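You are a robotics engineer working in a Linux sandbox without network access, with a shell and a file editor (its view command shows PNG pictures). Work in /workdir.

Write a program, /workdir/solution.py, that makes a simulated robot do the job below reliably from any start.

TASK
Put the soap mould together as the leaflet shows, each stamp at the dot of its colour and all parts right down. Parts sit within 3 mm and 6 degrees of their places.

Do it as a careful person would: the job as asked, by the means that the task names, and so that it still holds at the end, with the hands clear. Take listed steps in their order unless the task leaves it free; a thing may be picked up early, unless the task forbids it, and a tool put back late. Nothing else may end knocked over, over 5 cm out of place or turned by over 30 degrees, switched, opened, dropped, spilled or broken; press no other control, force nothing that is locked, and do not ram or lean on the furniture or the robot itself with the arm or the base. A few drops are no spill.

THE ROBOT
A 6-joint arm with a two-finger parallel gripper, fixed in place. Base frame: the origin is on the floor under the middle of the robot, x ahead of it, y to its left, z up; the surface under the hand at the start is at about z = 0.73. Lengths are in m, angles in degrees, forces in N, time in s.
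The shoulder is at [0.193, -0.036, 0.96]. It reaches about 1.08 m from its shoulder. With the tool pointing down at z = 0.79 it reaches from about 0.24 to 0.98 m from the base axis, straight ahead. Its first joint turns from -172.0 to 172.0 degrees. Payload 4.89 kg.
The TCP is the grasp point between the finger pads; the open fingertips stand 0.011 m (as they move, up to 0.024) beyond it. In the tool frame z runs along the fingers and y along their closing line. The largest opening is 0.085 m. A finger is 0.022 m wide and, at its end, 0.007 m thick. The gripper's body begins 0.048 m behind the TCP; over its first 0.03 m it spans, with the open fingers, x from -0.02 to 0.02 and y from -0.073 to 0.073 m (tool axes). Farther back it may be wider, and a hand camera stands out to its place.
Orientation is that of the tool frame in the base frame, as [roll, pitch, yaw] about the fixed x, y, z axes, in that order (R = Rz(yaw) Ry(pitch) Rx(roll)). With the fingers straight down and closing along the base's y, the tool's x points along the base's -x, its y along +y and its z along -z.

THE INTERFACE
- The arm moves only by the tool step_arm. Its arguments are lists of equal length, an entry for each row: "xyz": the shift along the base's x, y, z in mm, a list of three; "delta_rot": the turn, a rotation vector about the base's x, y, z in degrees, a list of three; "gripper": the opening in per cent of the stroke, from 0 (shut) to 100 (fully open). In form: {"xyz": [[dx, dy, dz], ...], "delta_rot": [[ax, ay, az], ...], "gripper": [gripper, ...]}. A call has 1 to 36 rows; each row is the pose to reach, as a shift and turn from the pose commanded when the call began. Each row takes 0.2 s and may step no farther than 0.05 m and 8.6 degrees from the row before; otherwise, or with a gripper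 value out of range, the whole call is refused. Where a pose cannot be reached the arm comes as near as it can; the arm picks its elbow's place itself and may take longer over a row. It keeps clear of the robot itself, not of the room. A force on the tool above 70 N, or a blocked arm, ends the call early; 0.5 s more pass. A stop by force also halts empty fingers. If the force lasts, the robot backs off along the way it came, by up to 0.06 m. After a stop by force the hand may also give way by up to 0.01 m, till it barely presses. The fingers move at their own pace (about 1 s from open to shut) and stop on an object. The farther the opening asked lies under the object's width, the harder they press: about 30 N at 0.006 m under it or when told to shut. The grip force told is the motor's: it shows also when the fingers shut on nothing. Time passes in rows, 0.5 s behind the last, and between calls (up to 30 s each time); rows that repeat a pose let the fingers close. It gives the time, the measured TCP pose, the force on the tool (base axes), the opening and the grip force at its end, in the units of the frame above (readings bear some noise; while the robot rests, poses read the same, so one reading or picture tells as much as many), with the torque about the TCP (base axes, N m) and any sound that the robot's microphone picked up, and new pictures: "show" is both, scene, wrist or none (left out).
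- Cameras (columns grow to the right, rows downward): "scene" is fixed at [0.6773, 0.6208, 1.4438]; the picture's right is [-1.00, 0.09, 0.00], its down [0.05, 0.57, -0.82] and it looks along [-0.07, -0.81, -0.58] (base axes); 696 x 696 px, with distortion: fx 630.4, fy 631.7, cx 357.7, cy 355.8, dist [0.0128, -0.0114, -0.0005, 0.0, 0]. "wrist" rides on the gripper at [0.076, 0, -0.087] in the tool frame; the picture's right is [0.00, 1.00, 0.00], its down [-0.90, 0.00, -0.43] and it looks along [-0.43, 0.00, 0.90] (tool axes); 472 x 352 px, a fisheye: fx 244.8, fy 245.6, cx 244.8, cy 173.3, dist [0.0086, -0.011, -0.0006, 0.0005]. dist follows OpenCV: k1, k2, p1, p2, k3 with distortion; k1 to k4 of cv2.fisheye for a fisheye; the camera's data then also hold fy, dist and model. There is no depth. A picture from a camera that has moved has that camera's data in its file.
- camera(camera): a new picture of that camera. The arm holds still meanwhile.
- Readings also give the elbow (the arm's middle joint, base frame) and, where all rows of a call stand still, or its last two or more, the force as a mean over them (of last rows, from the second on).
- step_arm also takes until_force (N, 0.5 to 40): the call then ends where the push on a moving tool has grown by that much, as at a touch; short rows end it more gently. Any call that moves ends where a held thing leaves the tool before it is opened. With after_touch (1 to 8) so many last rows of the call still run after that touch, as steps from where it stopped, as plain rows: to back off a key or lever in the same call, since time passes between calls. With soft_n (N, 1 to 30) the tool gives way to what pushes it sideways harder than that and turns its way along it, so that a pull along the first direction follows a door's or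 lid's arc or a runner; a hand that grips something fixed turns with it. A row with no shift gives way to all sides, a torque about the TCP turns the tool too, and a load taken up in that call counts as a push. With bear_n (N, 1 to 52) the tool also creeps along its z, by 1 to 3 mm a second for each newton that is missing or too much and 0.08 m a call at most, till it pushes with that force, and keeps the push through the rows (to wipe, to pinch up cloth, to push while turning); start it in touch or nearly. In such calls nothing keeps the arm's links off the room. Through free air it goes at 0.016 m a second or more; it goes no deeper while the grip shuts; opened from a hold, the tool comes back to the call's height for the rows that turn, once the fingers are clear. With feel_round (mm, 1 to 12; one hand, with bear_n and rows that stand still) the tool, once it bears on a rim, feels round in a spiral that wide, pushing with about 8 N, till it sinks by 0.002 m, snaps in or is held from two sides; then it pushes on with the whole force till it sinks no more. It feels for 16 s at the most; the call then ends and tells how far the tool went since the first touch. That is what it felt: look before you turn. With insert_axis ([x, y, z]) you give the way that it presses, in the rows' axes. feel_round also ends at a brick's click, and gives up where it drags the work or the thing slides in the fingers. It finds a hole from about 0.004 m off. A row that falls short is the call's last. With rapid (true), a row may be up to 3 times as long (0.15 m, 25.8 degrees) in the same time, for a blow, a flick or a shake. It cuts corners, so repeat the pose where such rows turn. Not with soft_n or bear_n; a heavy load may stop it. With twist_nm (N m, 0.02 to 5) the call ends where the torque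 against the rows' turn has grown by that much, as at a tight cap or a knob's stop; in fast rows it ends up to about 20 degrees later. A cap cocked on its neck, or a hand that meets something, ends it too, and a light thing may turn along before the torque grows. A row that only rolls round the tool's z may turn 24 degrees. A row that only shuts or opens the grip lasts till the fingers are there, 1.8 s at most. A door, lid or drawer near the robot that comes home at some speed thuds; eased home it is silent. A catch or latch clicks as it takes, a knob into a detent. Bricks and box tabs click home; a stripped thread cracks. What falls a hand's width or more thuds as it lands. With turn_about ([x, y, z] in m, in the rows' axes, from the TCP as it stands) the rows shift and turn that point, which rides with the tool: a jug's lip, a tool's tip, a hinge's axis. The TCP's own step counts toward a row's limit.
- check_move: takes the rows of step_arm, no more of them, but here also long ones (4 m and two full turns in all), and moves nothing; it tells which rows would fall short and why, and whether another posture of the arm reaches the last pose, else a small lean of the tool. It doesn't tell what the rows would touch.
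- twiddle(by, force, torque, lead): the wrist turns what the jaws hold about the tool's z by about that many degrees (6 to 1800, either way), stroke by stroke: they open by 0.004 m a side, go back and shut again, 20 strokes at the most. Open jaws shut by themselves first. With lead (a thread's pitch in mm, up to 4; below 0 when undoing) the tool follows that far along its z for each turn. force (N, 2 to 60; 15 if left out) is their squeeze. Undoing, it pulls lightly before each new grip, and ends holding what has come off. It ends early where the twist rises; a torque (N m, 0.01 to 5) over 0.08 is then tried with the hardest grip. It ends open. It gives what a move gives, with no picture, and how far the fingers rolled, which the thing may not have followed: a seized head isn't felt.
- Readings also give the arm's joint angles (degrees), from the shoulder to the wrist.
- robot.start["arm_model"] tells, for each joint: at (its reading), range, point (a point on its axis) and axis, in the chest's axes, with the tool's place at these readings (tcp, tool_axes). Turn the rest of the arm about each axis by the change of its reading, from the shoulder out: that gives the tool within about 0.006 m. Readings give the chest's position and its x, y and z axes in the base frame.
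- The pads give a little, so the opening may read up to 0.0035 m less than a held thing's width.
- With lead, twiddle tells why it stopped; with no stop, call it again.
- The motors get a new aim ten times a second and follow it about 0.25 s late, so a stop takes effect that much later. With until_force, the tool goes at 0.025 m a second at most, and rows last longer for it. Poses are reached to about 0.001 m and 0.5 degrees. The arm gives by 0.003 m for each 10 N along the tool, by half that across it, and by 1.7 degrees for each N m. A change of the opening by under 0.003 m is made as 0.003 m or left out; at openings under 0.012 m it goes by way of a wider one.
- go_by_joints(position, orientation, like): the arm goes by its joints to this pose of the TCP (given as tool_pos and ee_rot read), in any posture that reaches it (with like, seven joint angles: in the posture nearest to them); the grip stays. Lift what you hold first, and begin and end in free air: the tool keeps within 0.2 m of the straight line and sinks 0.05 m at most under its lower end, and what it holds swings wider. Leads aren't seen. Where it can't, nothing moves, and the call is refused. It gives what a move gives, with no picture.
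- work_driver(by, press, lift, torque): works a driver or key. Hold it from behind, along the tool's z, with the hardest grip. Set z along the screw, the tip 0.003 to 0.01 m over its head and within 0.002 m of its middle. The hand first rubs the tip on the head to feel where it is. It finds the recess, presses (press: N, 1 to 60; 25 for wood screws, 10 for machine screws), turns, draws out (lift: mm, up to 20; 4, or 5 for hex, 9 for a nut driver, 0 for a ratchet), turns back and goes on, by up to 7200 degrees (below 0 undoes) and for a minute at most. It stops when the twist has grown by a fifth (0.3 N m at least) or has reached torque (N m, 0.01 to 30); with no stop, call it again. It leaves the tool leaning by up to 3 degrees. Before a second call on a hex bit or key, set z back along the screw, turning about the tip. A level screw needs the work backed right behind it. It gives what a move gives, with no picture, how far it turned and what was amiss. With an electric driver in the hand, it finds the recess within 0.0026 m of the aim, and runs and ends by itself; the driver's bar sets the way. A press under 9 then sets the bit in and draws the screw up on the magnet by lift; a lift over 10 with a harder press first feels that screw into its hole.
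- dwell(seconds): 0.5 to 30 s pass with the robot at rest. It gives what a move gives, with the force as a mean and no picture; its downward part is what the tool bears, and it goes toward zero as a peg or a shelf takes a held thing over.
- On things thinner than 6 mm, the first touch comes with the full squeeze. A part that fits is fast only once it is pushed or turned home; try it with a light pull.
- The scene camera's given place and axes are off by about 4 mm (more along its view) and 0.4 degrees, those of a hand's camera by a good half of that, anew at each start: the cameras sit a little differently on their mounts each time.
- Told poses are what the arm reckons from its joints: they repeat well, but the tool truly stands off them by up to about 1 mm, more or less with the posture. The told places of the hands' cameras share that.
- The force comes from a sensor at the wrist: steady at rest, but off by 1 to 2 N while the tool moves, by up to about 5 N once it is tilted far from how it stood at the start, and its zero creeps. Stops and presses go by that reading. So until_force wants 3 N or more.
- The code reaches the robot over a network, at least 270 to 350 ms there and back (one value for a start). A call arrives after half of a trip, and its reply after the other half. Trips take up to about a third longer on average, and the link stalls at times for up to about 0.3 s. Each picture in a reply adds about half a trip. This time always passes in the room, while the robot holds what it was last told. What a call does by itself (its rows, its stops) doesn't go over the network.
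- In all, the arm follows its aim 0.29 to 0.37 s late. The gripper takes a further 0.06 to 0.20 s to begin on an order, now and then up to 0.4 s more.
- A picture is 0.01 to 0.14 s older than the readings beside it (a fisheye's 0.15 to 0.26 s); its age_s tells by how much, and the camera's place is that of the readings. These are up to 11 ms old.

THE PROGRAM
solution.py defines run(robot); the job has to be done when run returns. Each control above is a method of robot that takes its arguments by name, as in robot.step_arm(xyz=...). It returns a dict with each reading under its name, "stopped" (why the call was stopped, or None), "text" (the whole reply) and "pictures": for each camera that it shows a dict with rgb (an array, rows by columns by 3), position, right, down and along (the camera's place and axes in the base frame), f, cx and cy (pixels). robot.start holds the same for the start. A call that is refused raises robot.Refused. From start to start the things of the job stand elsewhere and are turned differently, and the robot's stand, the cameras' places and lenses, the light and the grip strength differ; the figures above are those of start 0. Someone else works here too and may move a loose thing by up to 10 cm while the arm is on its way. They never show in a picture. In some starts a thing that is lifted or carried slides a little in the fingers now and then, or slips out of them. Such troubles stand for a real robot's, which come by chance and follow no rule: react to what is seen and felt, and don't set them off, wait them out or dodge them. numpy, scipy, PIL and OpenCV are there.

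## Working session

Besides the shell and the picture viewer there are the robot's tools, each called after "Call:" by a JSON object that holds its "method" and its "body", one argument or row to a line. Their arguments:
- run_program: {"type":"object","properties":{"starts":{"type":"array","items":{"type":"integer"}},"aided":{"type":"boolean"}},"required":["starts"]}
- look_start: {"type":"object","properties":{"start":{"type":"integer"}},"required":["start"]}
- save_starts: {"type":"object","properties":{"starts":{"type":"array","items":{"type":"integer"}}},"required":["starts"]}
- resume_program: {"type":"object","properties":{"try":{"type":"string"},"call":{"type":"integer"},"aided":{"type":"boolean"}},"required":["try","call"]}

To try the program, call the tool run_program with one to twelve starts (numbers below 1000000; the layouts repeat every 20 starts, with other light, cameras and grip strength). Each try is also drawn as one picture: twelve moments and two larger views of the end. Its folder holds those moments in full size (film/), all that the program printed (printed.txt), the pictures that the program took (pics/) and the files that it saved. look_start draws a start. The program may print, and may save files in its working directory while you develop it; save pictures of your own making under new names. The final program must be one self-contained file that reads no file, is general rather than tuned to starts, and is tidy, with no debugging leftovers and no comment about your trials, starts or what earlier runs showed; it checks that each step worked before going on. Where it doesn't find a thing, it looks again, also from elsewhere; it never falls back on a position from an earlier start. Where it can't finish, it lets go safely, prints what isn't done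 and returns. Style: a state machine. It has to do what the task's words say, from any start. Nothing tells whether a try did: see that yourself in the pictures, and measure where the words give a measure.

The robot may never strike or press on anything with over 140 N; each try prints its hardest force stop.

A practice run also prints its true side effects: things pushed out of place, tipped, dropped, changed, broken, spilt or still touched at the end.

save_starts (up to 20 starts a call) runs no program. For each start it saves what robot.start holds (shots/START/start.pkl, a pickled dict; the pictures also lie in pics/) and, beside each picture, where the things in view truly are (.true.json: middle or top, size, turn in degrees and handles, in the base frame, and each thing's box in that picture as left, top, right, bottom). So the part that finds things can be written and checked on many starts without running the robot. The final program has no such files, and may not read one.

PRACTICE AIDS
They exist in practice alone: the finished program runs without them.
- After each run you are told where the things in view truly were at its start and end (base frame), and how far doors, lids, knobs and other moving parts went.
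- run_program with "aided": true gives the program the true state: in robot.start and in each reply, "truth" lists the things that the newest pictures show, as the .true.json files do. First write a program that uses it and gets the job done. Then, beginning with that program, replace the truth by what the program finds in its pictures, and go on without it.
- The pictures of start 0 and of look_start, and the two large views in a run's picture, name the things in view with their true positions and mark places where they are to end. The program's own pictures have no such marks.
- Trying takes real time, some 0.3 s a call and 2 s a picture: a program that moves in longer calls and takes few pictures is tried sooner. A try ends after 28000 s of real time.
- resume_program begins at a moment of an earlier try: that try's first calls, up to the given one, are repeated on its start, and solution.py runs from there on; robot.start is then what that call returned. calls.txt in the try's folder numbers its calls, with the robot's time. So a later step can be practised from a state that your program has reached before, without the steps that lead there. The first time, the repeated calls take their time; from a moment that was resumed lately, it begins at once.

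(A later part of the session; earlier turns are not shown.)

```bash
cd /workdir && cat src/h_job.py | head -330
```

```text
# ---------------------------------------------------------------- the job

GUARD = 5.0                 # N: a push that ends a careful move
SEATED = (1.8, 1.7, 4.0)    # mm aside, mm too high, degrees: what counts as sitting in its seat
UNSEATED = (3.0, 3.0, 6.0)  # and what, seen from farther off, calls for a closer look
RAISED = (0, 2.5, 5, 8, 12, 16, 20, 25, 30, 36)     # heights at which a part may have got stuck
HOPS = ((0, 0), (2.5, 0), (-2.5, 0), (0, 2.5), (0, -2.5), (5, 0), (-5, 0))      # where a pin's hole is felt for
MOST_SETBACKS, MOST_IN_A_ROW = 45, 14
BED_COLOURS = ("bed", "wood", *STAMP_COLOURS)
RIGHT_THERE = (1, 1, 1, 1.5, 1.5, 1.5)
IN_ITS_SEAT = (1, 1, 1, 0.3, 0.3, 1)
RIGHT_DOWN = (0.3, 0.3, 0.001, 0.001, 0.001, 0.5)
IN_A_RACK = (1, 1, 0.1, 0.3, 0.3, 1)
ABOUT_THERE = (3, 3, 3, 5, 5, 5)


class Setback(Exception):
    """A step did not work out. It may name the state to go on with."""

    def __init__(self, trouble, then=None):
        super().__init__(trouble)
        self.then = then


class Job:
    """The state machine. Each state is a method that does one step, checks it and returns the next state."""

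    def __init__(self, robot):
        self.robot, self.arm, self.camera = robot, Arm(robot), Camera()
        self.sample = View(robot.start["pictures"]["wrist"], self.arm.tool, 85, self.camera)
        self.eye = inverse(self.arm.tool) @ self.sample.pose
        self.random = np.random.default_rng(0)
        self.bed = self.table = self.frame = None
        self.boards, self.loose, self.seats = [], [], []
        self.part = self.move = None        # the part in work and its planned transfer
        self.views = []                     # the latest views of it
        self.held = self.trace = None       # the part in the hand, in the tool frame, and its edges as last seen
        self.setbacks = self.in_a_row = 0   # in all, and since a part last went home
        self.misses = 0                     # setbacks with the present grip
        self.stops = 0                      # stops on the table since a part last went home

    def run(self):
        state = self.find_bed
        while state:
            try:
                state = state()
            except (Setback, self.robot.Refused) as trouble:
                print(f"{state.__name__}: {trouble}")
                self.setbacks, self.in_a_row, self.misses = self.setbacks + 1, self.in_a_row + 1, self.misses + 1
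                hopeful = self.setbacks < MOST_SETBACKS and self.in_a_row < MOST_IN_A_ROW
                state = (getattr(trouble, "then", None) or self.recover) if hopeful else self.finish

    # ------------------------------------------------ what is known

    @property
    def mould(self):
        return [self.bed] + [seat.part for seat in self.seats if seat.part] if self.bed else []

    @property
    def others(self):
        """Everything on the table but the part in work."""
        return [thing for thing in self.mould + self.boards + self.loose if thing is not self.part]

    @property
    def hand(self):
        return Hand(self.arm.opening, self.held)

    @property
    def load(self):
        """The held part where it is now."""
        return self.held.at(self.arm.tool @ self.held.pose)

    @property
    def target(self):
        """Where the held part is to go."""
        return self.move.seat.nearest(self.load, self.bed) if self.move.seat else self.move.target

    def space(self, *more):
        return Space(self.arm.model, self.table, self.others + list(more))

    def open_seats(self, part=None):
        """The empty seats of the leaflet's current step that the part fits."""
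        empty = [seat for seat in self.seats if not seat.part]
        return [seat for seat in empty if seat.step == empty[0].step
                and (part is None or part.is_a(seat.shape, seat.colour))]

    def planner(self):
        return Planner(self.space(), self.bed, self.open_seats(self.part), 0.7 * self.in_a_row, self.random)

    def tool_for(self, height, aside=(0, 0, 0)):
        """The tool pose that holds the part so high over its target, and so far aside along the base axes."""
        return moved(self.target, UP * height + aside) @ inverse(self.held.pose)

    def still_to_go(self):
        """How high the held part's worst corner is over its target."""
        points = corners(self.part.shape.bounds)
        return np.max((apply(self.load.pose, points) - apply(self.target, points))[:, 2])

    def on_mould(self, thing):
        return np.all(abs(apply(inverse(self.bed.pose), thing.centre)[:2]) < BED.size[:2] / 2)

    def in_hole(self, part):
        """Whether the part is a pin with its head over a hole of the rack or of the mould."""
        holes = self.racked(PIN) + [self.bed.pose @ seat.place for seat in self.seats if seat.shape is PIN]
        offsets = apply(part.pose, PIN_HEAD) - apply_each(np.array(holes), PIN_HEAD[None])[:, 0]
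        return part.shape is PIN and np.any((np.linalg.norm(offsets[:, :2], axis=1) < 6) & (offsets[:, 2] > -4))

    def racked(self, shape):
        """The poses in which the racks hold such parts."""
        return [board.pose @ place for owner, place in RACK_PLACES
                for board in self.boards if board.shape is STAMP_BOARD and owner is shape]

    def built_in(self, seat):
        """Whether later parts hold the seat's part in, so that it is not to be taken out again."""
        return (seat.shape in (STAMP, LONG_WALL, SHORT_WALL)
                and any(other.part and other.step > seat.step for other in self.seats))

    def count_in(self):
        """Counts the part in work as done if the latest views show it in an open seat, and nowhere better."""
        part, others = self.part, self.others
        seat = next((seat for seat in self.open_seats(part) if seat.misfit(part, self.bed)[0] < 12), None)
        if not seat:
            return False
        home = seat.nearest(part, self.bed)
        if part.shape is LONG_WALL and not self.built_in(seat):
            wall = slots_checked(part.at(home), self.views, others)
            if seat.misfit(wall, self.bed)[2] > 90:
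                part.pose = wall.pose
                return False
        raised = [moved(home, UP * height) for height in RAISED if height <= KINDS[part.shape].entry]
        down = best_fit(part, [home], self.views, others, RIGHT_DOWN)
        rival = best_fit(part, [part.pose, *raised], self.views, others, IN_ITS_SEAT)
        if DEBUG: print('   sits', round(down[0], 2), seat.misfit(part.at(down[1]), self.bed), 'rival', round(rival[0], 2), seat.misfit(part.at(rival[1]), self.bed), 'col', round(colour_share(part.at(down[1]), self.views, others)[0], 2))
        share, part.pose = rival if rival[0] > down[0] + 0.06 else down
        seat.askew = share < 0.44 or any(seat.misfit(part, self.bed) > np.add(SEATED, 0.15 * min(self.in_a_row, 5)))
        if colour_share(part, self.views, others)[0] < 0.1 or seat.askew and not self.built_in(seat):
            return False
        part.pose = home
        self.loose.remove(part)
        seat.part, self.part, self.in_a_row, self.stops = part, None, 0, 0
        return True

    # ------------------------------------------------ moving

    def expect(self, arrived, trouble):
        """Raises a setback if the held part is gone or a move ended early."""
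        self.check_grip()
        if not arrived:
            raise Setback(f"{trouble} ({self.arm.stopped or 'out of reach'})")

    def check_grip(self):
        if self.held and self.arm.opening < self.move.width - 2.2:
            self.held = None
            self.arm.set_jaws(self.move.width + 6)
            raise Setback(f"the {self.part.name} slipped out of the fingers")

    def rise(self, floor=OVERHEAD):
        """Lifts the hand till all of it and its load are above the floor."""
        tool = self.arm.tool
        lift = floor - self.hand.least(lowest, tool[None])[0]
        if lift > 1:
            self.expect(self.arm.go(self.space().raised(tool, tool[2, 3] + lift), step=25), "stopped while rising")

    def travel(self, goal):
        """Goes to the goal over everything, and feels its way down where it ends among things."""
        lying = [self.part] if self.part and not self.held else []
        path = self.space(*lying).route(self.arm.tool, goal, self.hand)
        if path is None:
            raise Setback("no free way")
        high = np.flatnonzero(self.hand.least(lowest, path) > OVERHEAD - 14)
        split = high[-1] + 1 if len(high) else 0
        self.expect(self.arm.follow(path[:split]), "stopped on the way")
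        self.expect(self.arm.run(path[split:], until_force=GUARD + 1), "touched something on the way down")

    def descend(self):
        """Lowers the held part slowly, straight down, till it touches."""
        self.arm.go(moved(self.arm.tool, -UP * max(self.still_to_go() + 4, 2)), step=1, until_force=GUARD)
        self.check_grip()

    def wiggle(self, radius, offset):
        """Presses the held part down lightly and moves it round in a spiral, till it drops off what it stands on."""
        tool = self.tool_for((self.load.centre - self.held.at(self.target).centre)[2], offset)
        frame, steps = shift(*self.load.centre), np.arange(1, 37)
        reach = np.interp(steps, (0, 4, 28, 33, 36), (0, 0.4, 1, 1, 0)) * radius
        yaw = min(1.5, 70 * radius / self.part.shape.size[:2].max()) * np.sin(steps * np.pi / 3)
        press = np.minimum(steps, 2.2 if self.part.shape is PIN else 3)
        self.arm.run([frame @ shift(r * np.sin(a), r * np.cos(a), -z) @ turn("z", angle) @ inverse(frame) @ tool
                      for r, a, z, angle in zip(reach, steps * np.pi / 4, press, yaw)])
        self.check_grip()

    def open_hand(self):
        if self.arm.jaws < 85 and not self.held:
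            self.rise()
            self.arm.set_jaws(85)

    def let_go(self, play):
        self.part.pose, self.held = self.load.pose, None
        self.arm.set_jaws(max(self.move.width, self.arm.opening) + play)
        clear = self.arm.tool @ shift(z=-APPROACH)
        self.arm.go(clear, step=12)
        self.expect(gap_between(self.arm.tool, clear)[0] < APPROACH / 3, "stopped while drawing back")

    # ------------------------------------------------ looking

    def look(self):
        picture = self.robot.camera(camera="wrist")["pictures"]["wrist"]
        view = View(picture, self.arm.tool, self.arm.opening, self.camera)
        self.arm.tool = view.told @ inverse(self.eye)
        return view

    def outlooks(self, space, points, aims, distance):
        self.open_hand()
        outlooks = Outlooks(space, self.hand, self.sample, self.eye, points, aims, distance, self.random)
        if not len(outlooks.tools):
            raise Setback("no place to look from")
        return outlooks

    def look_from(self, tool):
        self.travel(tool)
        view = self.look()
        if self.held:
            view.leave_out(self.load)
        return view

    def look_at(self, thing, distance=185, spins=(None, None)):
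        """Views of a thing from different sides."""
        skin = apply(thing.pose, thing.shape.skin)
        points = self.random.choice(skin[skin[:, 2] >= np.median(skin[:, 2])], 24)
        hiding = [other for other in self.others if other is not thing]
        outlooks = self.outlooks(Space(self.arm.model, self.table, hiding), points, [points.mean(0)], distance)
        return [self.look_from(outlooks.pick(self.arm.tool, spin)) for spin in spins]

    def look_round(self, count):
        """Views that together cover the table."""
        points = apply(self.frame, grid(box(1300, (-300, 260), 20), 45))
        if self.table:
            points = points[self.table.read(self.table.inside, points) > 0]
        outlooks = self.outlooks(self.space(), points, apply(self.frame, grid(box(1200, (-250, 150), 0), 100)), 330)
        tools = [outlooks.pick(self.arm.tool, 0) for _ in range(count)]
        tools.sort(key=lambda tool: apply(inverse(self.frame), tool[:3, 3])[0])
        if gap_between(tools[0], self.arm.tool)[0] > gap_between(tools[-1], self.arm.tool)[0]:
            tools.reverse()
        return [self.look_from(tool) for tool in tools]

    def follow_bed(self, views, others, slack=LEVEL):
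        """Refines the place of the bed with all that sits on it; says whether the views bear it out."""
        if not views:
            return False
        group = [thing.at(thing.pose) for thing in self.mould]
        align(group, views, others, (8, *NEAR), slack)
        shares, counts = np.array([edge_share(thing, views, [*others, *(t for t in group if t is not thing)])
                                   for thing in group]).T
        if DEBUG: print('   bed', round(shares @ counts / max(counts.sum(), 1), 2), (to_twist(inverse(self.bed.pose) @ group[0].pose) * [1, 1, 1, 57, 57, 57])[[0, 1, 5]].round(1))
        if shares @ counts < max(0.38 * counts.sum(), 40):
            return False
        for thing, refined in zip(self.mould, group):
            thing.pose = refined.pose
        return True

    def locate_bed(self, views):
        """Follows the bed, or looks for it anew if it has been moved, with all that sits on it."""
        if self.follow_bed(views_of(self.bed, views), []):
            return
        place = flat_places(BED, BED_COLOURS, views, Plan(self.bed.pose, 720, 600, 4))[0][1]
        place = min((place @ half for half in HALF_TURNS), key=lambda p: gap_between(p, self.bed.pose)[1])
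        motion = place @ inverse(self.bed.pose)
        for thing in self.mould:
            thing.pose = motion @ thing.pose
        if not self.follow_bed(views_of(self.bed, views), []):
            for thing in self.mould:
                thing.pose = inverse(motion) @ thing.pose
            raise Setback("the bed is not seen clearly")

    def measure_part(self, reaches, slack):
        """Fits the part in work to the latest views of it; says how well they bear it out."""
        part, others = self.part, self.others
        align([part], self.views, others, reaches, slack)
        settled = righted(part, part.pose[:3, 2], self.views, others) if self.in_hole(part) else None
        part.pose = (settled or levelled(part, self.views, others)).pose
        return credit(part, self.views, others)

    def follow_part(self):
        """Makes sure with a new view that the part in work lies where it did, and refines its pose."""
        self.views.append(self.look())
        if DEBUG: print('   near', np.array([edge_share(self.part, self.views[-1:], self.others)[0], colour_share(self.part, self.views[-1:], self.others)[0]]))
        if confirmed(self.part, self.views[-1:], self.others, RIGHT_THERE, least=0.12) is None:
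            raise Setback(f"the {self.part.name} is not where it was")
        self.measure_part((3, 2, 1.5), RIGHT_THERE)

    def follow_hold(self, slants=(0,)):
        """Takes a view; the held part counts as unmoved unless that clearly shows it slid or swung in the fingers."""
        view, seen = self.look(), Thing(self.trace, self.held.colour, self.load.pose)
        if edge_share(seen, [view], self.mould)[0] < 0.8:
            motion = motion_in_hand(seen, self.arm.tool @ between_pads(self.move.width), slants, view, self.mould)
            self.held.pose = inverse(self.arm.tool) @ motion @ seen.pose
        return view

    def follow_both(self):
        """Takes a view of the held part over the bed and refines the place of either; says if the bed is there."""
        return self.follow_bed([self.follow_hold()], [self.load], (5, 5, 0.001, 0.001, 0.001, 3))

    def check_seats(self, views):
        """Counts those parts as loose again that the views show out of place, or not at all."""
        for seat in self.seats:
            if not seat.part or seat.doubts >= 2:
                continue
            others, near = [thing for thing in self.mould if thing is not seat.part], views_of(seat.part, views)
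            seen = confirmed(seat.part, near, others, IN_ITS_SEAT, least=0.35)
            share, count = colour_share(seat.part, near, others)
            if DEBUG and (share < 0.25 or seen and np.any(seat.misfit(seen, self.bed) > (1.5, 1.5, 2))): print('   seat', seat.name, seen and seat.misfit(seen, self.bed), round(share, 2))
            if count > 40 and share < 0.08 or seen and np.any(seat.misfit(seen, self.bed) > UNSEATED):
                print(f"the {seat.name} may not sit right")
                self.loose.append(seat.part)
                seat.part, seat.doubts = None, seat.doubts + 1

    def gather(self, search, shape, colour, count, earlier):
        """Adds the things of one sort to the loose ones: those that lie as expected, then those found anew."""
        racked = [(Thing(shape, colour, place), IN_A_RACK) for place in self.racked(shape)]
        earlier = [thing for thing in earlier if thing.is_a(shape, colour)]
        expected = racked + [(thing, ABOUT_THERE) for thing in earlier]
        while sum(thing.is_a(shape, colour) for thing in self.mould + self.loose) < count:
            if expected:
                thing, slack = expected.pop(0)
                found = confirmed(thing, search.views, self.others, slack)
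            elif not (found := search.find(shape, colour, self.others)):
                if not earlier:
                    return
                thing = earlier.pop()       # not seen from afar: worth a look from near by
                found = None if is_known(thing, self.others) else thing
            self.loose += [found] if found else []
```

```bash
cd /workdir && cat src/h_job.py | tail -n +331
```

```text
    # ------------------------------------------------ states

    def find_bed(self):
        self.bed = None
        for bearing in np.roll((-45, 0, -85, 45, 90), -self.in_a_row):
            around = turn("z", bearing)
            view = self.look_from(around @ shift(520, 0, 1080) @ turn("y", -22) @ DOWN)
            plan = Plan(around @ shift(700, 0, TABLE_Z), 900, 1200, 6)
            score, place = flat_places(BED, BED_COLOURS, [view], plan)[0]
            if DEBUG: print('   bed', round(score, 2))
            if score > 0.55:
                self.bed = Thing(BED, "bed", place)
                return self.calibrate
        raise Setback("the mould bed is not in sight")

    def calibrate(self):
        """Learns the camera's colour cast and its place on its mount from the bed, and reads the dots."""
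        bed = self.bed
        self.frame = max((bed.pose @ half for half in HALF_TURNS), key=lambda p: p[:2, 1] @ p[:2, 3])
        views = self.look_at(bed, 230, spins=(-100, 0, 100))
        beside = apply(self.frame, np.vstack([grid(box(280, y, 0), 6) for y in ((-170, -85), (85, 120))]))
        self.camera.balance(np.median(np.vstack([view.colours(beside) for view in views]), 0))
        self.camera.mount = np.eye(4)
        bed.pose = flat_places(BED, BED_COLOURS, views, Plan(self.frame, 600, 420, 3))[0][1]
        align([bed], views, (), (12, 8, 6, 5, 4, 3, 3, 2, 2, 1.5, 1.5), LEVEL, calibrate=True)
        bed.pose = max((bed.pose @ half for half in HALF_TURNS), key=lambda p: read_dots(bed.at(p), views))
        align([bed], views, (), (2, 1.5, 1.5), LEVEL, calibrate=True)
        likeness, dots = read_dots(bed, views)
        if DEBUG: print('   cal', np.array([credit(bed, [view], ()) for view in views]), round(likeness, 2), to_twist(self.camera.mount)[:3], self.camera.grey)
        if min(credit(bed, [view], ()) for view in views) < 0.4 or likeness < 0.8:
            raise Setback("the bed is not seen clearly")
        self.seats = leaflet(dots)
        return self.survey

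    def survey(self):
        """Finds the bed, the boards and all loose parts anew."""
        self.part = None
        views = self.look_round(10 if self.table else 12)
        if self.table:
            views += self.look_at(self.bed, 250)
        self.table = self.table or Table(self.frame, views)
        self.locate_bed(views)
        earlier, self.loose = self.loose, []
        self.boards = find_boards(views, self.table, self.mould)
        search = Search(views, self.table, self.random)
        for shape, colour, count in KIT:
            self.gather(search, shape, colour, count, earlier)
        if not any(map(self.on_mould, self.loose)):
            self.check_seats(views)
        if DEBUG: print('   found', len(self.boards), len(self.mould) - 1 + len(self.loose))
        return self.choose

    def choose(self):
        """Takes up the part of the leaflet's current step that is easiest, or else one that lies on the mould."""
        if not self.open_seats():
            return self.final_check
        wanted = [part for part in self.loose if self.open_seats(part)]
        if not wanted:
            raise Setback(f"no {self.open_seats()[0].name} is in sight")
        costs = []
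        for part in wanted:
            self.part = part
            move = self.planner().first_move(part)
            costs.append((move.cost if move else 99) - 100 * self.on_mould(part))
        if DEBUG: print('   costs', np.array(costs).round(1))
        self.part = wanted[np.argmin(costs)]
        return self.inspect

    def inspect(self):
        """Measures the part from near by and plans its transfer."""
        part, before = self.part, self.part.at(self.part.pose)
        self.views = self.look_at(part)
        if self.on_mould(part):
            self.follow_bed(self.views, [part], (5, 5, 0.001, 0.001, 0.001, 3))
            if self.count_in():
                return self.choose
        align([part], self.views, self.others, (8, 6, *NEAR), ABOUT_THERE)
        if not self.move or np.any(np.array(gap_between(part.pose, self.move.target)) > 12):
            if part.colour == "wood" and part.pose[2, 2] < 0.7:     # only its chamfer tells which way is up
                self.views += self.look_at(part, 135)
            part.pose = best_twin(levelled(part, self.views, self.others), self.views, self.others).pose
            if part.shape is LONG_WALL:
                part.pose = slots_checked(part, self.views, self.others).pose
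        worth = self.measure_part((1.5,), RIGHT_THERE)
        if worth < 0.5 and not self.on_mould(part) or worth < 0.3:
            if DEBUG: print('   POOR', round(worth, 2))
            self.views += self.look_at(part, 230)
            found = Search(self.views, self.table, self.random).find(part.shape, part.colour, self.others)
            if found and credit(found, self.views, self.others) > self.measure_part(NEAR, ABOUT_THERE):
                part.pose = found.pose
            worth = self.measure_part(NEAR, ABOUT_THERE)
        if DEBUG: print('   inspect', round(worth, 2), part.centre.round(), part.pose[2, :3])
        if self.count_in():
            return self.choose
        if worth < 0.25:
            self.loose.remove(part)
            self.part = None
            raise Setback(f"the {part.name} is not where it was")
        if np.linalg.norm(part.heart - before.heart) > 20:
            raise Setback(f"the {part.name} has been moved")
        self.move = self.planner().first_move(part)
        if not self.move:
            raise Setback(f"no way to take the {part.name} as it lies", then=self.shove)
        if DEBUG: print('   plan', round(self.move.cost, 1), 'seat' if self.move.seat else 'TABLE', 'lean', np.degrees(np.arccos(-(np.array([part.pose, self.move.target]) @ self.move.grasp)[:, 2, 2].clip(-1, 1))).round(), self.move.slant or '')
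        return self.pick

    def shove(self):
        """Pushes a part that cannot be gripped out into the open, with the shut fingers."""
        push = self.planner().shove(self.part)
        if not push:
            raise Setback(f"no way to push the {self.part.name} free")
        self.rise()
        self.arm.set_jaws(0)
        self.travel(push[0])
        self.arm.go(push[1], step=2, until_force=GUARD + 2)
        self.arm.go(push[0], step=10)
        self.rise()
        return self.survey

    def pick(self):
        part, move, arm = self.part, self.move, self.arm
        self.rise()
        arm.set_jaws(move.opening)
        self.travel(part.pose @ move.grasp @ shift(z=-APPROACH))
        self.follow_part()
        grasp = part.pose @ move.grasp
        lined_up = grasp @ shift(z=5 - APPROACH)
        arm.run([*straight(arm.tool, lined_up, 10), *straight(lined_up, grasp, 4)], until_force=GUARD)
        self.expect(gap_between(arm.tool, grasp)[0] < 2.5, "the fingers did not get there")
        self.follow_part()
        self.trace = traced(part, self.views[-1], self.others)
        missed = to_twist(inverse(arm.tool) @ part.pose @ move.grasp)
        arm.set_jaws(0)
        if DEBUG: print('   grip', move.width, round(arm.opening, 1), (missed * [1, 1, 1, 57, 57, 57]).round(1))
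        if not -2 < arm.opening - move.width < 2 + 0.4 * abs(move.slant):
            arm.set_jaws(move.opening)
            raise Setback(f"the fingers did not close on the {part.name}")
        self.held, self.misses = part.at(from_twist(missed * (1, 0, 1, 0, 1, 0)) @ inverse(move.grasp)), 0
        return self.lift

    def lift(self):
        slotted = self.part.shape in (PIN, DIVIDER) and self.part.pose[2, 2] > 0.9
        way = self.part.pose[:3, 2] * 35 if slotted else UP * 18
        self.expect(self.arm.go(moved(self.arm.tool, way), step=5, until_force=20), "the part does not come up")
        self.rise()
        if self.move.slant:         # the jaws may have turned the part square to them
            self.follow_hold(np.linspace(0, self.move.slant, int(abs(self.move.slant) / 4) + 1))
            self.move.grasp = inverse(self.held.pose)
        return self.carry

    def carry(self):
        """Checks how the part sits in the fingers and brings it over the place where it goes."""
        view = self.follow_hold()
        self.trace = traced(self.load, view, ())
        grasp, move = inverse(self.held.pose), self.move
        if self.misses or gap_between(grasp, move.grasp)[1] > 5:
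            planner, grasps = self.planner(), [Grasps(grasp[None], np.zeros(1), move.width, move.opening)]
            move = (planner.plan(self.part, grasps, least_stops=int(self.misses >= 2))
                    or planner.anywhere(self.load, grasps))
            if not move:
                raise Setback(f"no place to put the {self.part.name} down")
            self.move = move
        kind = KINDS[self.part.shape]
        if not move.seat:
            self.travel(moved(move.target, UP * (20 + 10 * self.misses)) @ grasp)
            return self.set_down
        self.travel(moved(move.target, UP * (kind.entry + 30)) @ grasp)
        return self.line_up

    def set_down(self):
        """Stands the part on the table, to be taken anew."""
        self.follow_hold()
        if self.arm.go(self.tool_for(6), step=4, until_force=GUARD):
            self.descend()
        if DEBUG: print('   down', round(self.still_to_go(), 1))
        self.expect(self.still_to_go() < 7 + 10 * self.misses, "the place is not free")
        self.let_go(16)
        self.stops += 1
        if self.stops > 4:
            raise Setback(f"the {self.part.name} is still not ready for its seat", then=self.inspect)
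        return self.inspect

    def line_up(self):
        """Lines the part up with its seat by sight."""
        kind = KINDS[self.part.shape]
        for height in (kind.entry + 9, kind.entry + 3.5):
            if not self.follow_both():
                raise Setback("the bed is not where it was", then=self.refind_bed)
            berth = self.target[:3, :3] @ kind.berth
            self.expect(self.arm.run(straight(self.arm.tool, self.tool_for(height + 2, berth), 5)
                                     + [self.tool_for(height, berth)], until_force=GUARD), "the way down is not free")
        return self.insert

    def insert(self):
        """Lowers the part into its seat. It works it off a ledge, and feels round for a hole that it misses."""
        entry, pin = KINDS[self.part.shape].entry, self.part.shape is PIN
        home = 1.2 if entry < 10 else 5
        across = unit(np.cross(self.arm.tool[:3, 1], UP))
        for along, aside in HOPS if pin else HOPS[:1]:
            offset = along * across + aside * np.cross(UP, across)
            self.arm.run([self.tool_for(entry + 3, offset)] * 2)
            for radius in (2, 2.8, 3.5, 0):
                self.descend()
                if entry < 10 or self.still_to_go() > home:
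                    self.follow_both()
                if DEBUG: print('   in', round(self.still_to_go(), 1), (to_twist(inverse(self.target) @ self.load.pose) * [1, 1, 1, 57, 57, 57])[[0, 1, 5]].round(1))
                if self.still_to_go() < (home if radius else max(3.2, entry - 12)):
                    self.let_go(6)
                    return self.verify
                if not radius or pin and self.still_to_go() > entry - 1 and radius > 2:
                    break
                self.wiggle(radius, offset)
            self.expect(self.arm.go(moved(self.arm.tool, UP * (entry + 3 - min(self.still_to_go(), entry))), step=4),
                        "stopped while rising")
        self.misses += 1        # so that it is put down and gripped anew
        raise Setback(f"the {self.part.name} does not go into its seat")

    def verify(self):
        """Makes sure from several sides that the part has stayed right down in its seat."""
        part = self.part
        self.views = [self.look(), *self.look_at(part)]
        self.follow_bed(self.views, [part], (2, 2, 0.001, 0.001, 0.001, 1))
        if not self.count_in():
            raise Setback(f"the {part.name} may not sit right", then=self.inspect)
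        return self.choose

    def final_check(self):
        self.part = None
        views = self.look_at(self.bed, 250, spins=(None,) * 4)
        self.locate_bed(views)
        self.check_seats(views)
        if self.open_seats():
            raise Setback("the mould may not be complete", then=self.choose)
        return self.finish

    def refind_bed(self):
        """Looks for the bed, with the part in the hand."""
        self.rise()
        self.locate_bed(self.look_at(self.bed, 280))
        self.misses = min(self.misses, 1) if self.in_a_row < 4 else self.misses
        return self.carry

    def recover(self):
        """Gets the hand clear after a setback and takes up the work again."""
        if self.held and self.misses > 3:
            self.abandon()
        self.rise()
        if self.held:
            return self.carry
        return self.survey if self.seats else self.find_bed

    def abandon(self):
        """Lowers the held part onto whatever is under it and lets go."""
        drop = lowest(self.load.pose[None], self.part.shape.solids)[0] - TABLE_Z
        self.arm.go(moved(self.arm.tool, -UP * (drop + 2)), step=3, until_force=GUARD)
        self.let_go(10)

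    def finish(self):
        """Lets go of anything still held, gets the hand clear and reports."""
        with contextlib.suppress(Setback, self.robot.Refused):
            if self.held:
                self.abandon()
            self.rise(OVERHEAD + 80)
        faults = [seat.name for seat in self.seats if not seat.part or seat.askew] if self.seats else ["all of it"]
        print("Not done: " + ", ".join(faults) if faults else "The mould is put together.")
        return None


def run(robot):
    Job(robot).run()
```

```bash
cd /workdir && cat src/f_find.py
```

```text
# ---------------------------------------------------------------- finding things

def disc(radius):
    return cv2.getStructuringElement(cv2.MORPH_ELLIPSE, (2 * radius + 1, 2 * radius + 1))


def colour_map(view, colours):
    smooth = cv2.GaussianBlur(view.rgb, (0, 0), 0.7)
    return sum(view.camera.chance(colour, smooth) for colour in colours)


def vote(views, maps, points):
    """The mean of the views' maps at the points; a single view counts half."""
    total, count = np.zeros(points.shape[:-1], np.float32), 0
    for view, values in zip(views, maps):
        rows, columns, seen = view.locate(points)
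        total += values[rows, columns] * seen
        count = count + seen
    return total / np.maximum(count, min(2, len(views)))


class Plan:
    """A grid of level points round a frame's origin."""

    def __init__(self, frame, length, depth, cell):
        self.frame, self.cell = frame, cell
        self.low, self.size = np.array([-length / 2, -depth / 2]), (length // cell, depth // cell)
        self.local = grid(box(length, depth, 0), cell).reshape(*self.size, 3)
        self.points = apply(frame, self.local)

    def read(self, values, points):
        cells = ((apply(inverse(self.frame), points)[..., :2] - self.low) // self.cell).astype(int)
        return values[tuple(np.clip(cells[..., a], 0, self.size[a] - 1) for a in (0, 1))]


class Table(Plan):
    """How far each place lies inside the table top, and how far from the tall things behind the bed."""

    def __init__(self, frame, views):
        super().__init__(frame, 1800, 1200, 6)
        share = vote(views, [colour_map(view, ("table", "board")) for view in views], self.points)
        under_bed = np.all(abs(self.local[..., :2]) < BED.size[:2] / 2 + 12, -1)
        plain, glimpsed = (ndimage.binary_opening(share > least, disc(2)) | under_bed for least in (0.6, 0.25))
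        near = ndimage.binary_propagation(under_bed, mask=ndimage.binary_dilation(plain, disc(9)))
        bare = np.uint8(ndimage.binary_propagation(plain & near, mask=glimpsed))
        top = cv2.fillConvexPoly(np.zeros_like(bare), cv2.convexHull(cv2.findNonZero(bare)), 1) > 0
        low = ndimage.binary_fill_holes(cv2.morphologyEx(bare, cv2.MORPH_CLOSE, disc(14)))
        tall = np.logical_or.accumulate(~low & (self.local[..., 1] > 110), 1)
        self.inside = ndimage.distance_transform_edt(top & ~tall) * self.cell
        self.room = ndimage.distance_transform_edt(~tall) * self.cell

    def mask(self, view):
        """The pixels of a view that have the table top behind them."""
        rows, columns, seen = view.locate(self.points[self.inside > 0])
        mask = np.zeros(view.usable.shape, np.uint8)
        mask[rows[seen], columns[seen]] = 1
        return cv2.morphologyEx(mask, cv2.MORPH_CLOSE, disc(12))


def flat_places(shape, colours, views, plan, count=1, ground=()):
    """The likeliest level places of a big flat thing, but for a half turn, each with its score."""
    maps = [colour_map(view, colours) - colour_map(view, ground) for view in views]
    seen = vote(views, maps, plan.points + UP * shape.solids[0, 1, 2])
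    span = int(np.linalg.norm(shape.size) / 2 / plan.cell) + 6
    offsets = (np.indices((2 * span + 1,) * 2).transpose(1, 2, 0) - span) * plan.cell
    yaws, scores, places = range(0, 180, 3), [], []
    for yaw in yaws:
        beyond = np.max(abs(offsets @ turn("z", yaw)[:2, :2]) - shape.size[:2] / 2, -1)
        inner, outer = beyond < 0, (beyond > 0) & (beyond < 25)
        scores.append(cv2.filter2D(seen, -1, np.float32(inner / inner.sum() - outer / outer.sum())))
    scores = np.array(scores)
    for _ in range(count):
        yaw, row, column = np.unravel_index(scores.argmax(), scores.shape)
        places.append((scores.max(), plan.frame @ shift(*plan.local[row, column]) @ turn("z", yaws[yaw])))
        scores[:, np.linalg.norm(plan.local - plan.local[row, column], axis=-1) < shape.size[:2].min()] = -1
    return places


def find_boards(views, table, known):
    """The two boards, told apart by their racks."""
    fits = []
    for _, place in flat_places(WALL_BOARD, ("board",), views, table, 2, ground=("table",)):
        tries = [Thing(shape, "board", place @ half) for shape in (STAMP_BOARD, WALL_BOARD) for half in HALF_TURNS]
        near = views_of(tries[0], views)
        for board in tries * bool(near):
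            align([board], near, known, slack=LEVEL)
        fits.append([(credit(board, near, known), board) for board in tries])
    pairs = [pair for pair in itertools.product(*fits) if pair[0][1].shape is not pair[1][1].shape]
    return [board for worth, board in max(pairs, key=lambda pair: pair[0][0] + pair[1][0]) if worth > 0.05]


def read_dots(bed, views):
    """How well the bed's dots match the stamps' colours, and in which order they do so best."""
    spots = apply(bed.pose, [grid(box(6, 6, 0), 2) + (x, DOT_Y, BED_TOP) for x in POCKETS])
    hues = unit(np.array([np.mean(TINTS[colour][:2], 0) for colour in STAMP_COLOURS]))
    likeness, count = np.zeros((4, 4)), np.full((4, 1), 1e-9)
    for view in views:
        rows, columns, seen = view.locate(spots)
        tints = tint(view.rgb[rows, columns].mean(1), view.camera.grey)
        weights = seen.all(1)[:, None] * np.linalg.norm(tints, axis=1, keepdims=True)
        likeness, count = likeness + weights * (unit(tints) @ hues.T), count + weights
    return max((np.mean((likeness / count)[range(4), order]), [STAMP_COLOURS[i] for i in order])
               for order in itertools.permutations(range(4)))


def views_of(thing, views, count=5):
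    """The nearest views that show a good part of the thing."""
    points = apply(thing.pose, thing.shape.skin[::7])
    showing = [view for view in views if view.locate(points)[2].mean() > 0.35]
    return sorted(showing, key=lambda view: np.linalg.norm(view.pose[:3, 3] - thing.centre))[:count]


def plates(things):
    return [thing for thing in things if thing.colour == "board"]


def credit(thing, views, others):
    """How well the views bear out the thing, from 0 to 1: by its edges and its colour, and by not being sunk in."""
    gaps = [box_gaps((inverse(board.pose) @ thing.pose)[None], thing.shape.solids, board.shape.solids[:1])[0]
            for board in plates(others)]
    sunk = -min([lowest(thing.pose[None], thing.shape.solids)[0] - TABLE_Z, *gaps])
    return (edge_share(thing, views, others)[0] * colour_share(thing, views, others)[0] ** 2
            * np.interp(sunk, (5, 12), (1, 0.3)))


def support_gap(thing, others):
    """How far the thing floats above all that could carry it; negative where it sinks in."""
    gaps = [box_gaps((inverse(other.pose) @ thing.pose)[None], thing.shape.solids, other.shape.boxes)[0]
            for other in others]
    return min([lowest(thing.pose[None], thing.shape.solids)[0] - TABLE_Z, *gaps])


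def pin_pose(head, way):
    """The pose of a pin whose shaft points that way from its head."""
    across = unit(np.cross(way, UP) + (1e-6, 0, 0))
    return pose(head, np.c_[across, np.cross(across, way), -way]) @ shift(*-PIN_HEAD)


def shaft_poses(pin, views, others, count=3):
    """The pin as it is, and turned about its head to where the views show something like its shaft."""
    head = apply(pin.pose, PIN_HEAD)
    rises = np.linspace(-1, 1, 6000)
    around = np.arange(len(rises)) * np.pi * (3 - np.sqrt(5))
    ways = np.c_[np.sqrt(1 - rises ** 2)[:, None] * np.c_[np.cos(around), np.sin(around)], rises]
    ways = ways[(rises < 0.5) & (head[2] + PIN_HEAD[2] * rises > TABLE_Z - 2)]
    points = head + ways[:, None] * np.arange(15, 58, 3.5)[:, None]
    total, number = 0, 0
    for view in views:
        side = unit(np.cross(ways[:, None], points - view.pose[:3, 3]))
        picture = cv2.GaussianBlur(np.float32(view.rgb), (0, 0), 0.6)
        left, *inside, right = (blend(picture, view.pixels(apply(inverse(view.pose), points + side * offset)))
                                for offset in (-4.6, -1.5, 0, 1.5, 4.6))
        ridge = np.minimum(*(np.linalg.norm(np.array(inside) - flank, axis=-1) for flank in (left, right))).mean(0)
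        seen = view.shows(points.reshape(-1, 3), others).reshape(ridge.shape)
        total, number = total + np.sum(seen * ridge / (ridge + 12), 1), number + seen.sum(1)
    scores = total / np.maximum(number, 0.6 * len(views) * points.shape[1])
    poses = [pin_pose(head, -pin.pose[:3, 2])]
    for _ in range(count):
        way = ways[scores.argmax()]
        scores[ways @ way > 0.97] = 0
        poses.append(pin_pose(head, way))
    return poses


def best_twin(thing, views, others):
    """Of the poses that look nearly alike the one that fits best; in doubt the more upright one."""
    poses = [thing.pose @ twin for twin in (STAND, *KINDS[thing.shape].twins)]
    twins = [thing.at(place) for place in (shaft_poses(thing, views, others) if thing.shape is PIN else poses)]
    for twin in twins:
        align([twin], views, others, NEAR)
    return max(twins, key=lambda twin: credit(twin, views, others) + 0.05 * twin.pose[2, 2]
               + 0.06 * np.clip(support_gap(twin, others) + 1.5, -4, 0))


def slots_checked(wall, views, others):
    """The long wall or its half-turned twin, whichever explains more edges than chance would."""
    fits = [wall.at(wall.pose @ half) for half in HALF_TURNS]
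    for fit in fits:
        align([fit], views, others, NEAR)
    shares, counts = np.array([edge_share(fit, views, others) for fit in fits]).T
    if DEBUG: print('   slots', shares, counts.round(), round(np.diff((shares - 0.3) * counts)[0] / max(counts.max(), 1), 2))
    return wall.at(wall.pose @ HALF_TURNS[np.argmax((shares - 0.3) * counts)])


def righted(thing, upward, views, others):
    """The thing turned till that direction points up, and fitted so."""
    frame = shift(*thing.heart)
    righting = pose(rotation=Rotation.align_vectors(UP, upward)[0].as_matrix())
    level = thing.at(frame @ righting @ inverse(frame) @ thing.pose)
    align([level], views, others, (3, 3, 2, 1.5), (2, 2, 2, 0.03, 0.03, 2), frame)
    return level


def levelled(thing, views, others):
    """The thing as it would rest on a level face, if the views bear that out about as well as its own pose."""
    rests = PIN_RESTS if thing.shape is PIN else np.vstack([np.eye(3), -np.eye(3)])
    upward = max(rests @ thing.pose[:3, :3].T, key=lambda way: way[2])
    if upward[2] < np.cos(np.radians(20)):
        return thing
    level = righted(thing, upward, views, others)
    return level if credit(level, views, others) > 0.9 * credit(thing, views, others) else thing


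def is_known(thing, others):
    return any(other.shape is thing.shape and np.linalg.norm(other.heart - thing.heart) < 9 for other in others)


def confirmed(thing, views, others, slack, least=0.28):
    """The thing with its pose refined if the views show it about where it is expected, else None."""
    thing, views = thing.at(thing.pose), views_of(thing, views)
    if not views or is_known(thing, others):
        return None
    align([thing], views, others, NEAR, slack)
    return thing if credit(thing, views, others) > least else None


class Search:
    """Finds things of known shape where several views agree on their colour."""
    FINE, HEIGHT = 2.5, 102

    def __init__(self, views, table, random):
        self.views, self.table, self.random, self.wanted = views, table, random, table.inside > 0
        heights = np.arange(table.cell / 2, self.HEIGHT, table.cell)
        self.voxels = np.float32(table.points[self.wanted][:, None] + heights[:, None] * UP)
        self.ground = [colour_map(view, ("table", "board", "bed")) for view in views]
        self.on_table = [table.mask(view) for view in views]
        self.pixels = []
        for view in views:
            rows, columns, seen = view.locate(self.voxels)
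            self.pixels.append(np.int32(np.where(seen, rows * view.rgb.shape[1] + columns, -1)))
        self.count = np.maximum(sum(np.uint8(pixels >= 0) for pixels in self.pixels), 2)

    def _maps(self, colour, known):
        """For each view: positive where the colour is not yet accounted for, negative on the ground."""
        maps = []
        for view, ground, on_table in zip(self.views, self.ground, self.on_table):
            taken = 1 - on_table if colour in ("wood", "white", "red") else np.zeros_like(on_table)
            for thing in known:
                if thing.colour == colour:
                    view.paint(taken, thing)
            maps.append(np.where(cv2.dilate(taken, disc(2)), 0, colour_map(view, (colour,)) - ground))
        return maps

    def _clusters(self, maps):
        """Groups of voxels that most views see in the colour, the weightiest first."""
        votes = sum(np.append(cv2.dilate(values, disc(1)), 0)[pixels]
                    for values, pixels in zip(maps, self.pixels)) / self.count
        hull = np.zeros((*self.wanted.shape, votes.shape[1]), bool)
        hull[self.wanted] = votes > 0.45
        labels = ndimage.label(hull, np.ones((3, 3, 3)))[0][self.wanted]
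        weights = np.bincount(labels.ravel(), np.maximum(votes, 0).ravel() ** 3)[1:]
        return [self.voxels[labels == label + 1] for label in np.argsort(-weights)[:6] if weights[label] > 3]

    def _climb(self, shape, rest, level, seeds, low, volume):
        """Random search for the pose that puts the shape's skin in the voted volume and its halo outside."""
        middle = shape.skin.mean(0)
        samples = np.float32(np.vstack([self.random.choice(shape.skin, 80), self.random.choice(shape.halo, 60)])
                             - middle)
        swing = (abs(rest[2, :3]) if level else 1) * 2 / np.sqrt(np.sum(shape.size ** 2) - shape.size ** 2)
        centres = self.random.choice(seeds, 2500) + self.random.normal(0, 2, (2500, 3))
        turns = Rotation.from_euler("z", self.random.uniform(0, 7, (2500, 1))).as_matrix() @ rest[:3, :3]
        for spread in (6, 5, 4, 3, 2.5, 2, 1.5, 1, 0.7, 0):
            below = (turns[:, 2] @ (corners(shape.solids) - middle).T).min(1)
            centres[:, 2] = np.maximum(centres[:, 2], TABLE_Z - below)
            cells = (samples @ np.float32(transposed(turns)) + np.float32(centres - low)[:, None]) / self.FINE
            values = volume.take(np.ravel_multi_index(np.int32(cells).T, volume.shape, mode="clip"))
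            scores = values[:80].mean(0) - 0.4 * np.maximum(values[80:], 0).mean(0)
            best = np.repeat(np.argsort(-scores)[:30], 10)
            nudge = self.random.normal(0, spread, (300, 6)) * (np.arange(300) % 10 > 0)[:, None]
            centres = centres[best] + nudge[:, :3] * 0.7
            turns = turns[best] @ Rotation.from_rotvec(nudge[:, 3:] * swing).as_matrix()
        return scores.max(), pose(centres[0], turns[0]) @ shift(*-middle)

    def find(self, shape, colour, known):
        """One more thing of this shape and colour besides the known ones, or None."""
        maps = self._maps(colour, known)
        best, best_credit = None, 0.22
        for seeds in self._clusters(maps):
            bounds = np.array([seeds.min(0) - 15, seeds.max(0) + 15], float)
            counts = np.ceil((bounds[1] - bounds[0]) / self.FINE).astype(int)
            bounds[1] = bounds[0] + counts * self.FINE
            if np.linalg.norm(bounds[1] - bounds[0]) < np.ptp(shape.skin, axis=0).max():
                continue
            points = np.float32(grid(bounds, self.FINE)).reshape(*counts, 3)
            near = [i for i, view in enumerate(self.views) if view.locate(seeds)[2].any()]
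            volume = vote([self.views[i] for i in near], [maps[i] for i in near], points)
            for board in plates(known):
                local, (low, high) = apply(inverse(board.pose), points), board.shape.solids[0]
                volume[np.all((local > low + (3, 3, -99)) & (local < high - 3), -1)] = -1
            guesses = [self._climb(shape, rest, level, seeds, bounds[0], volume)
                       for rest in KINDS[shape].rests for level in (True, False)]
            for score, place in guesses:
                thing = Thing(shape, colour, place)
                views = views_of(thing, self.views)
                if score < max(0.1, 0.75 * max(s for s, _ in guesses)) or len(views) < 2:
                    continue
                align([thing], views, known)
                thing = best_twin(thing, views, known)
                worth = credit(thing, views, known)
                fresh = vote(self.views, maps, apply(thing.pose, shape.skin)).mean()
                if DEBUG: print('   ', KINDS[shape].name, colour, len(seeds), round(score, 2), 'credit', round(worth, 2), 'fresh', round(fresh, 2), thing.centre, thing.pose[2, :3], len(views))
                if (worth > best_credit and (fresh > 0.25 or worth > 0.5) and support_gap(thing, known) < 12
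                        and self.table.read(self.table.room, thing.centre) > 20):
                    best, best_credit = thing, worth
            if best_credit > 0.45:
                break
        return best


DEBUG = False
```

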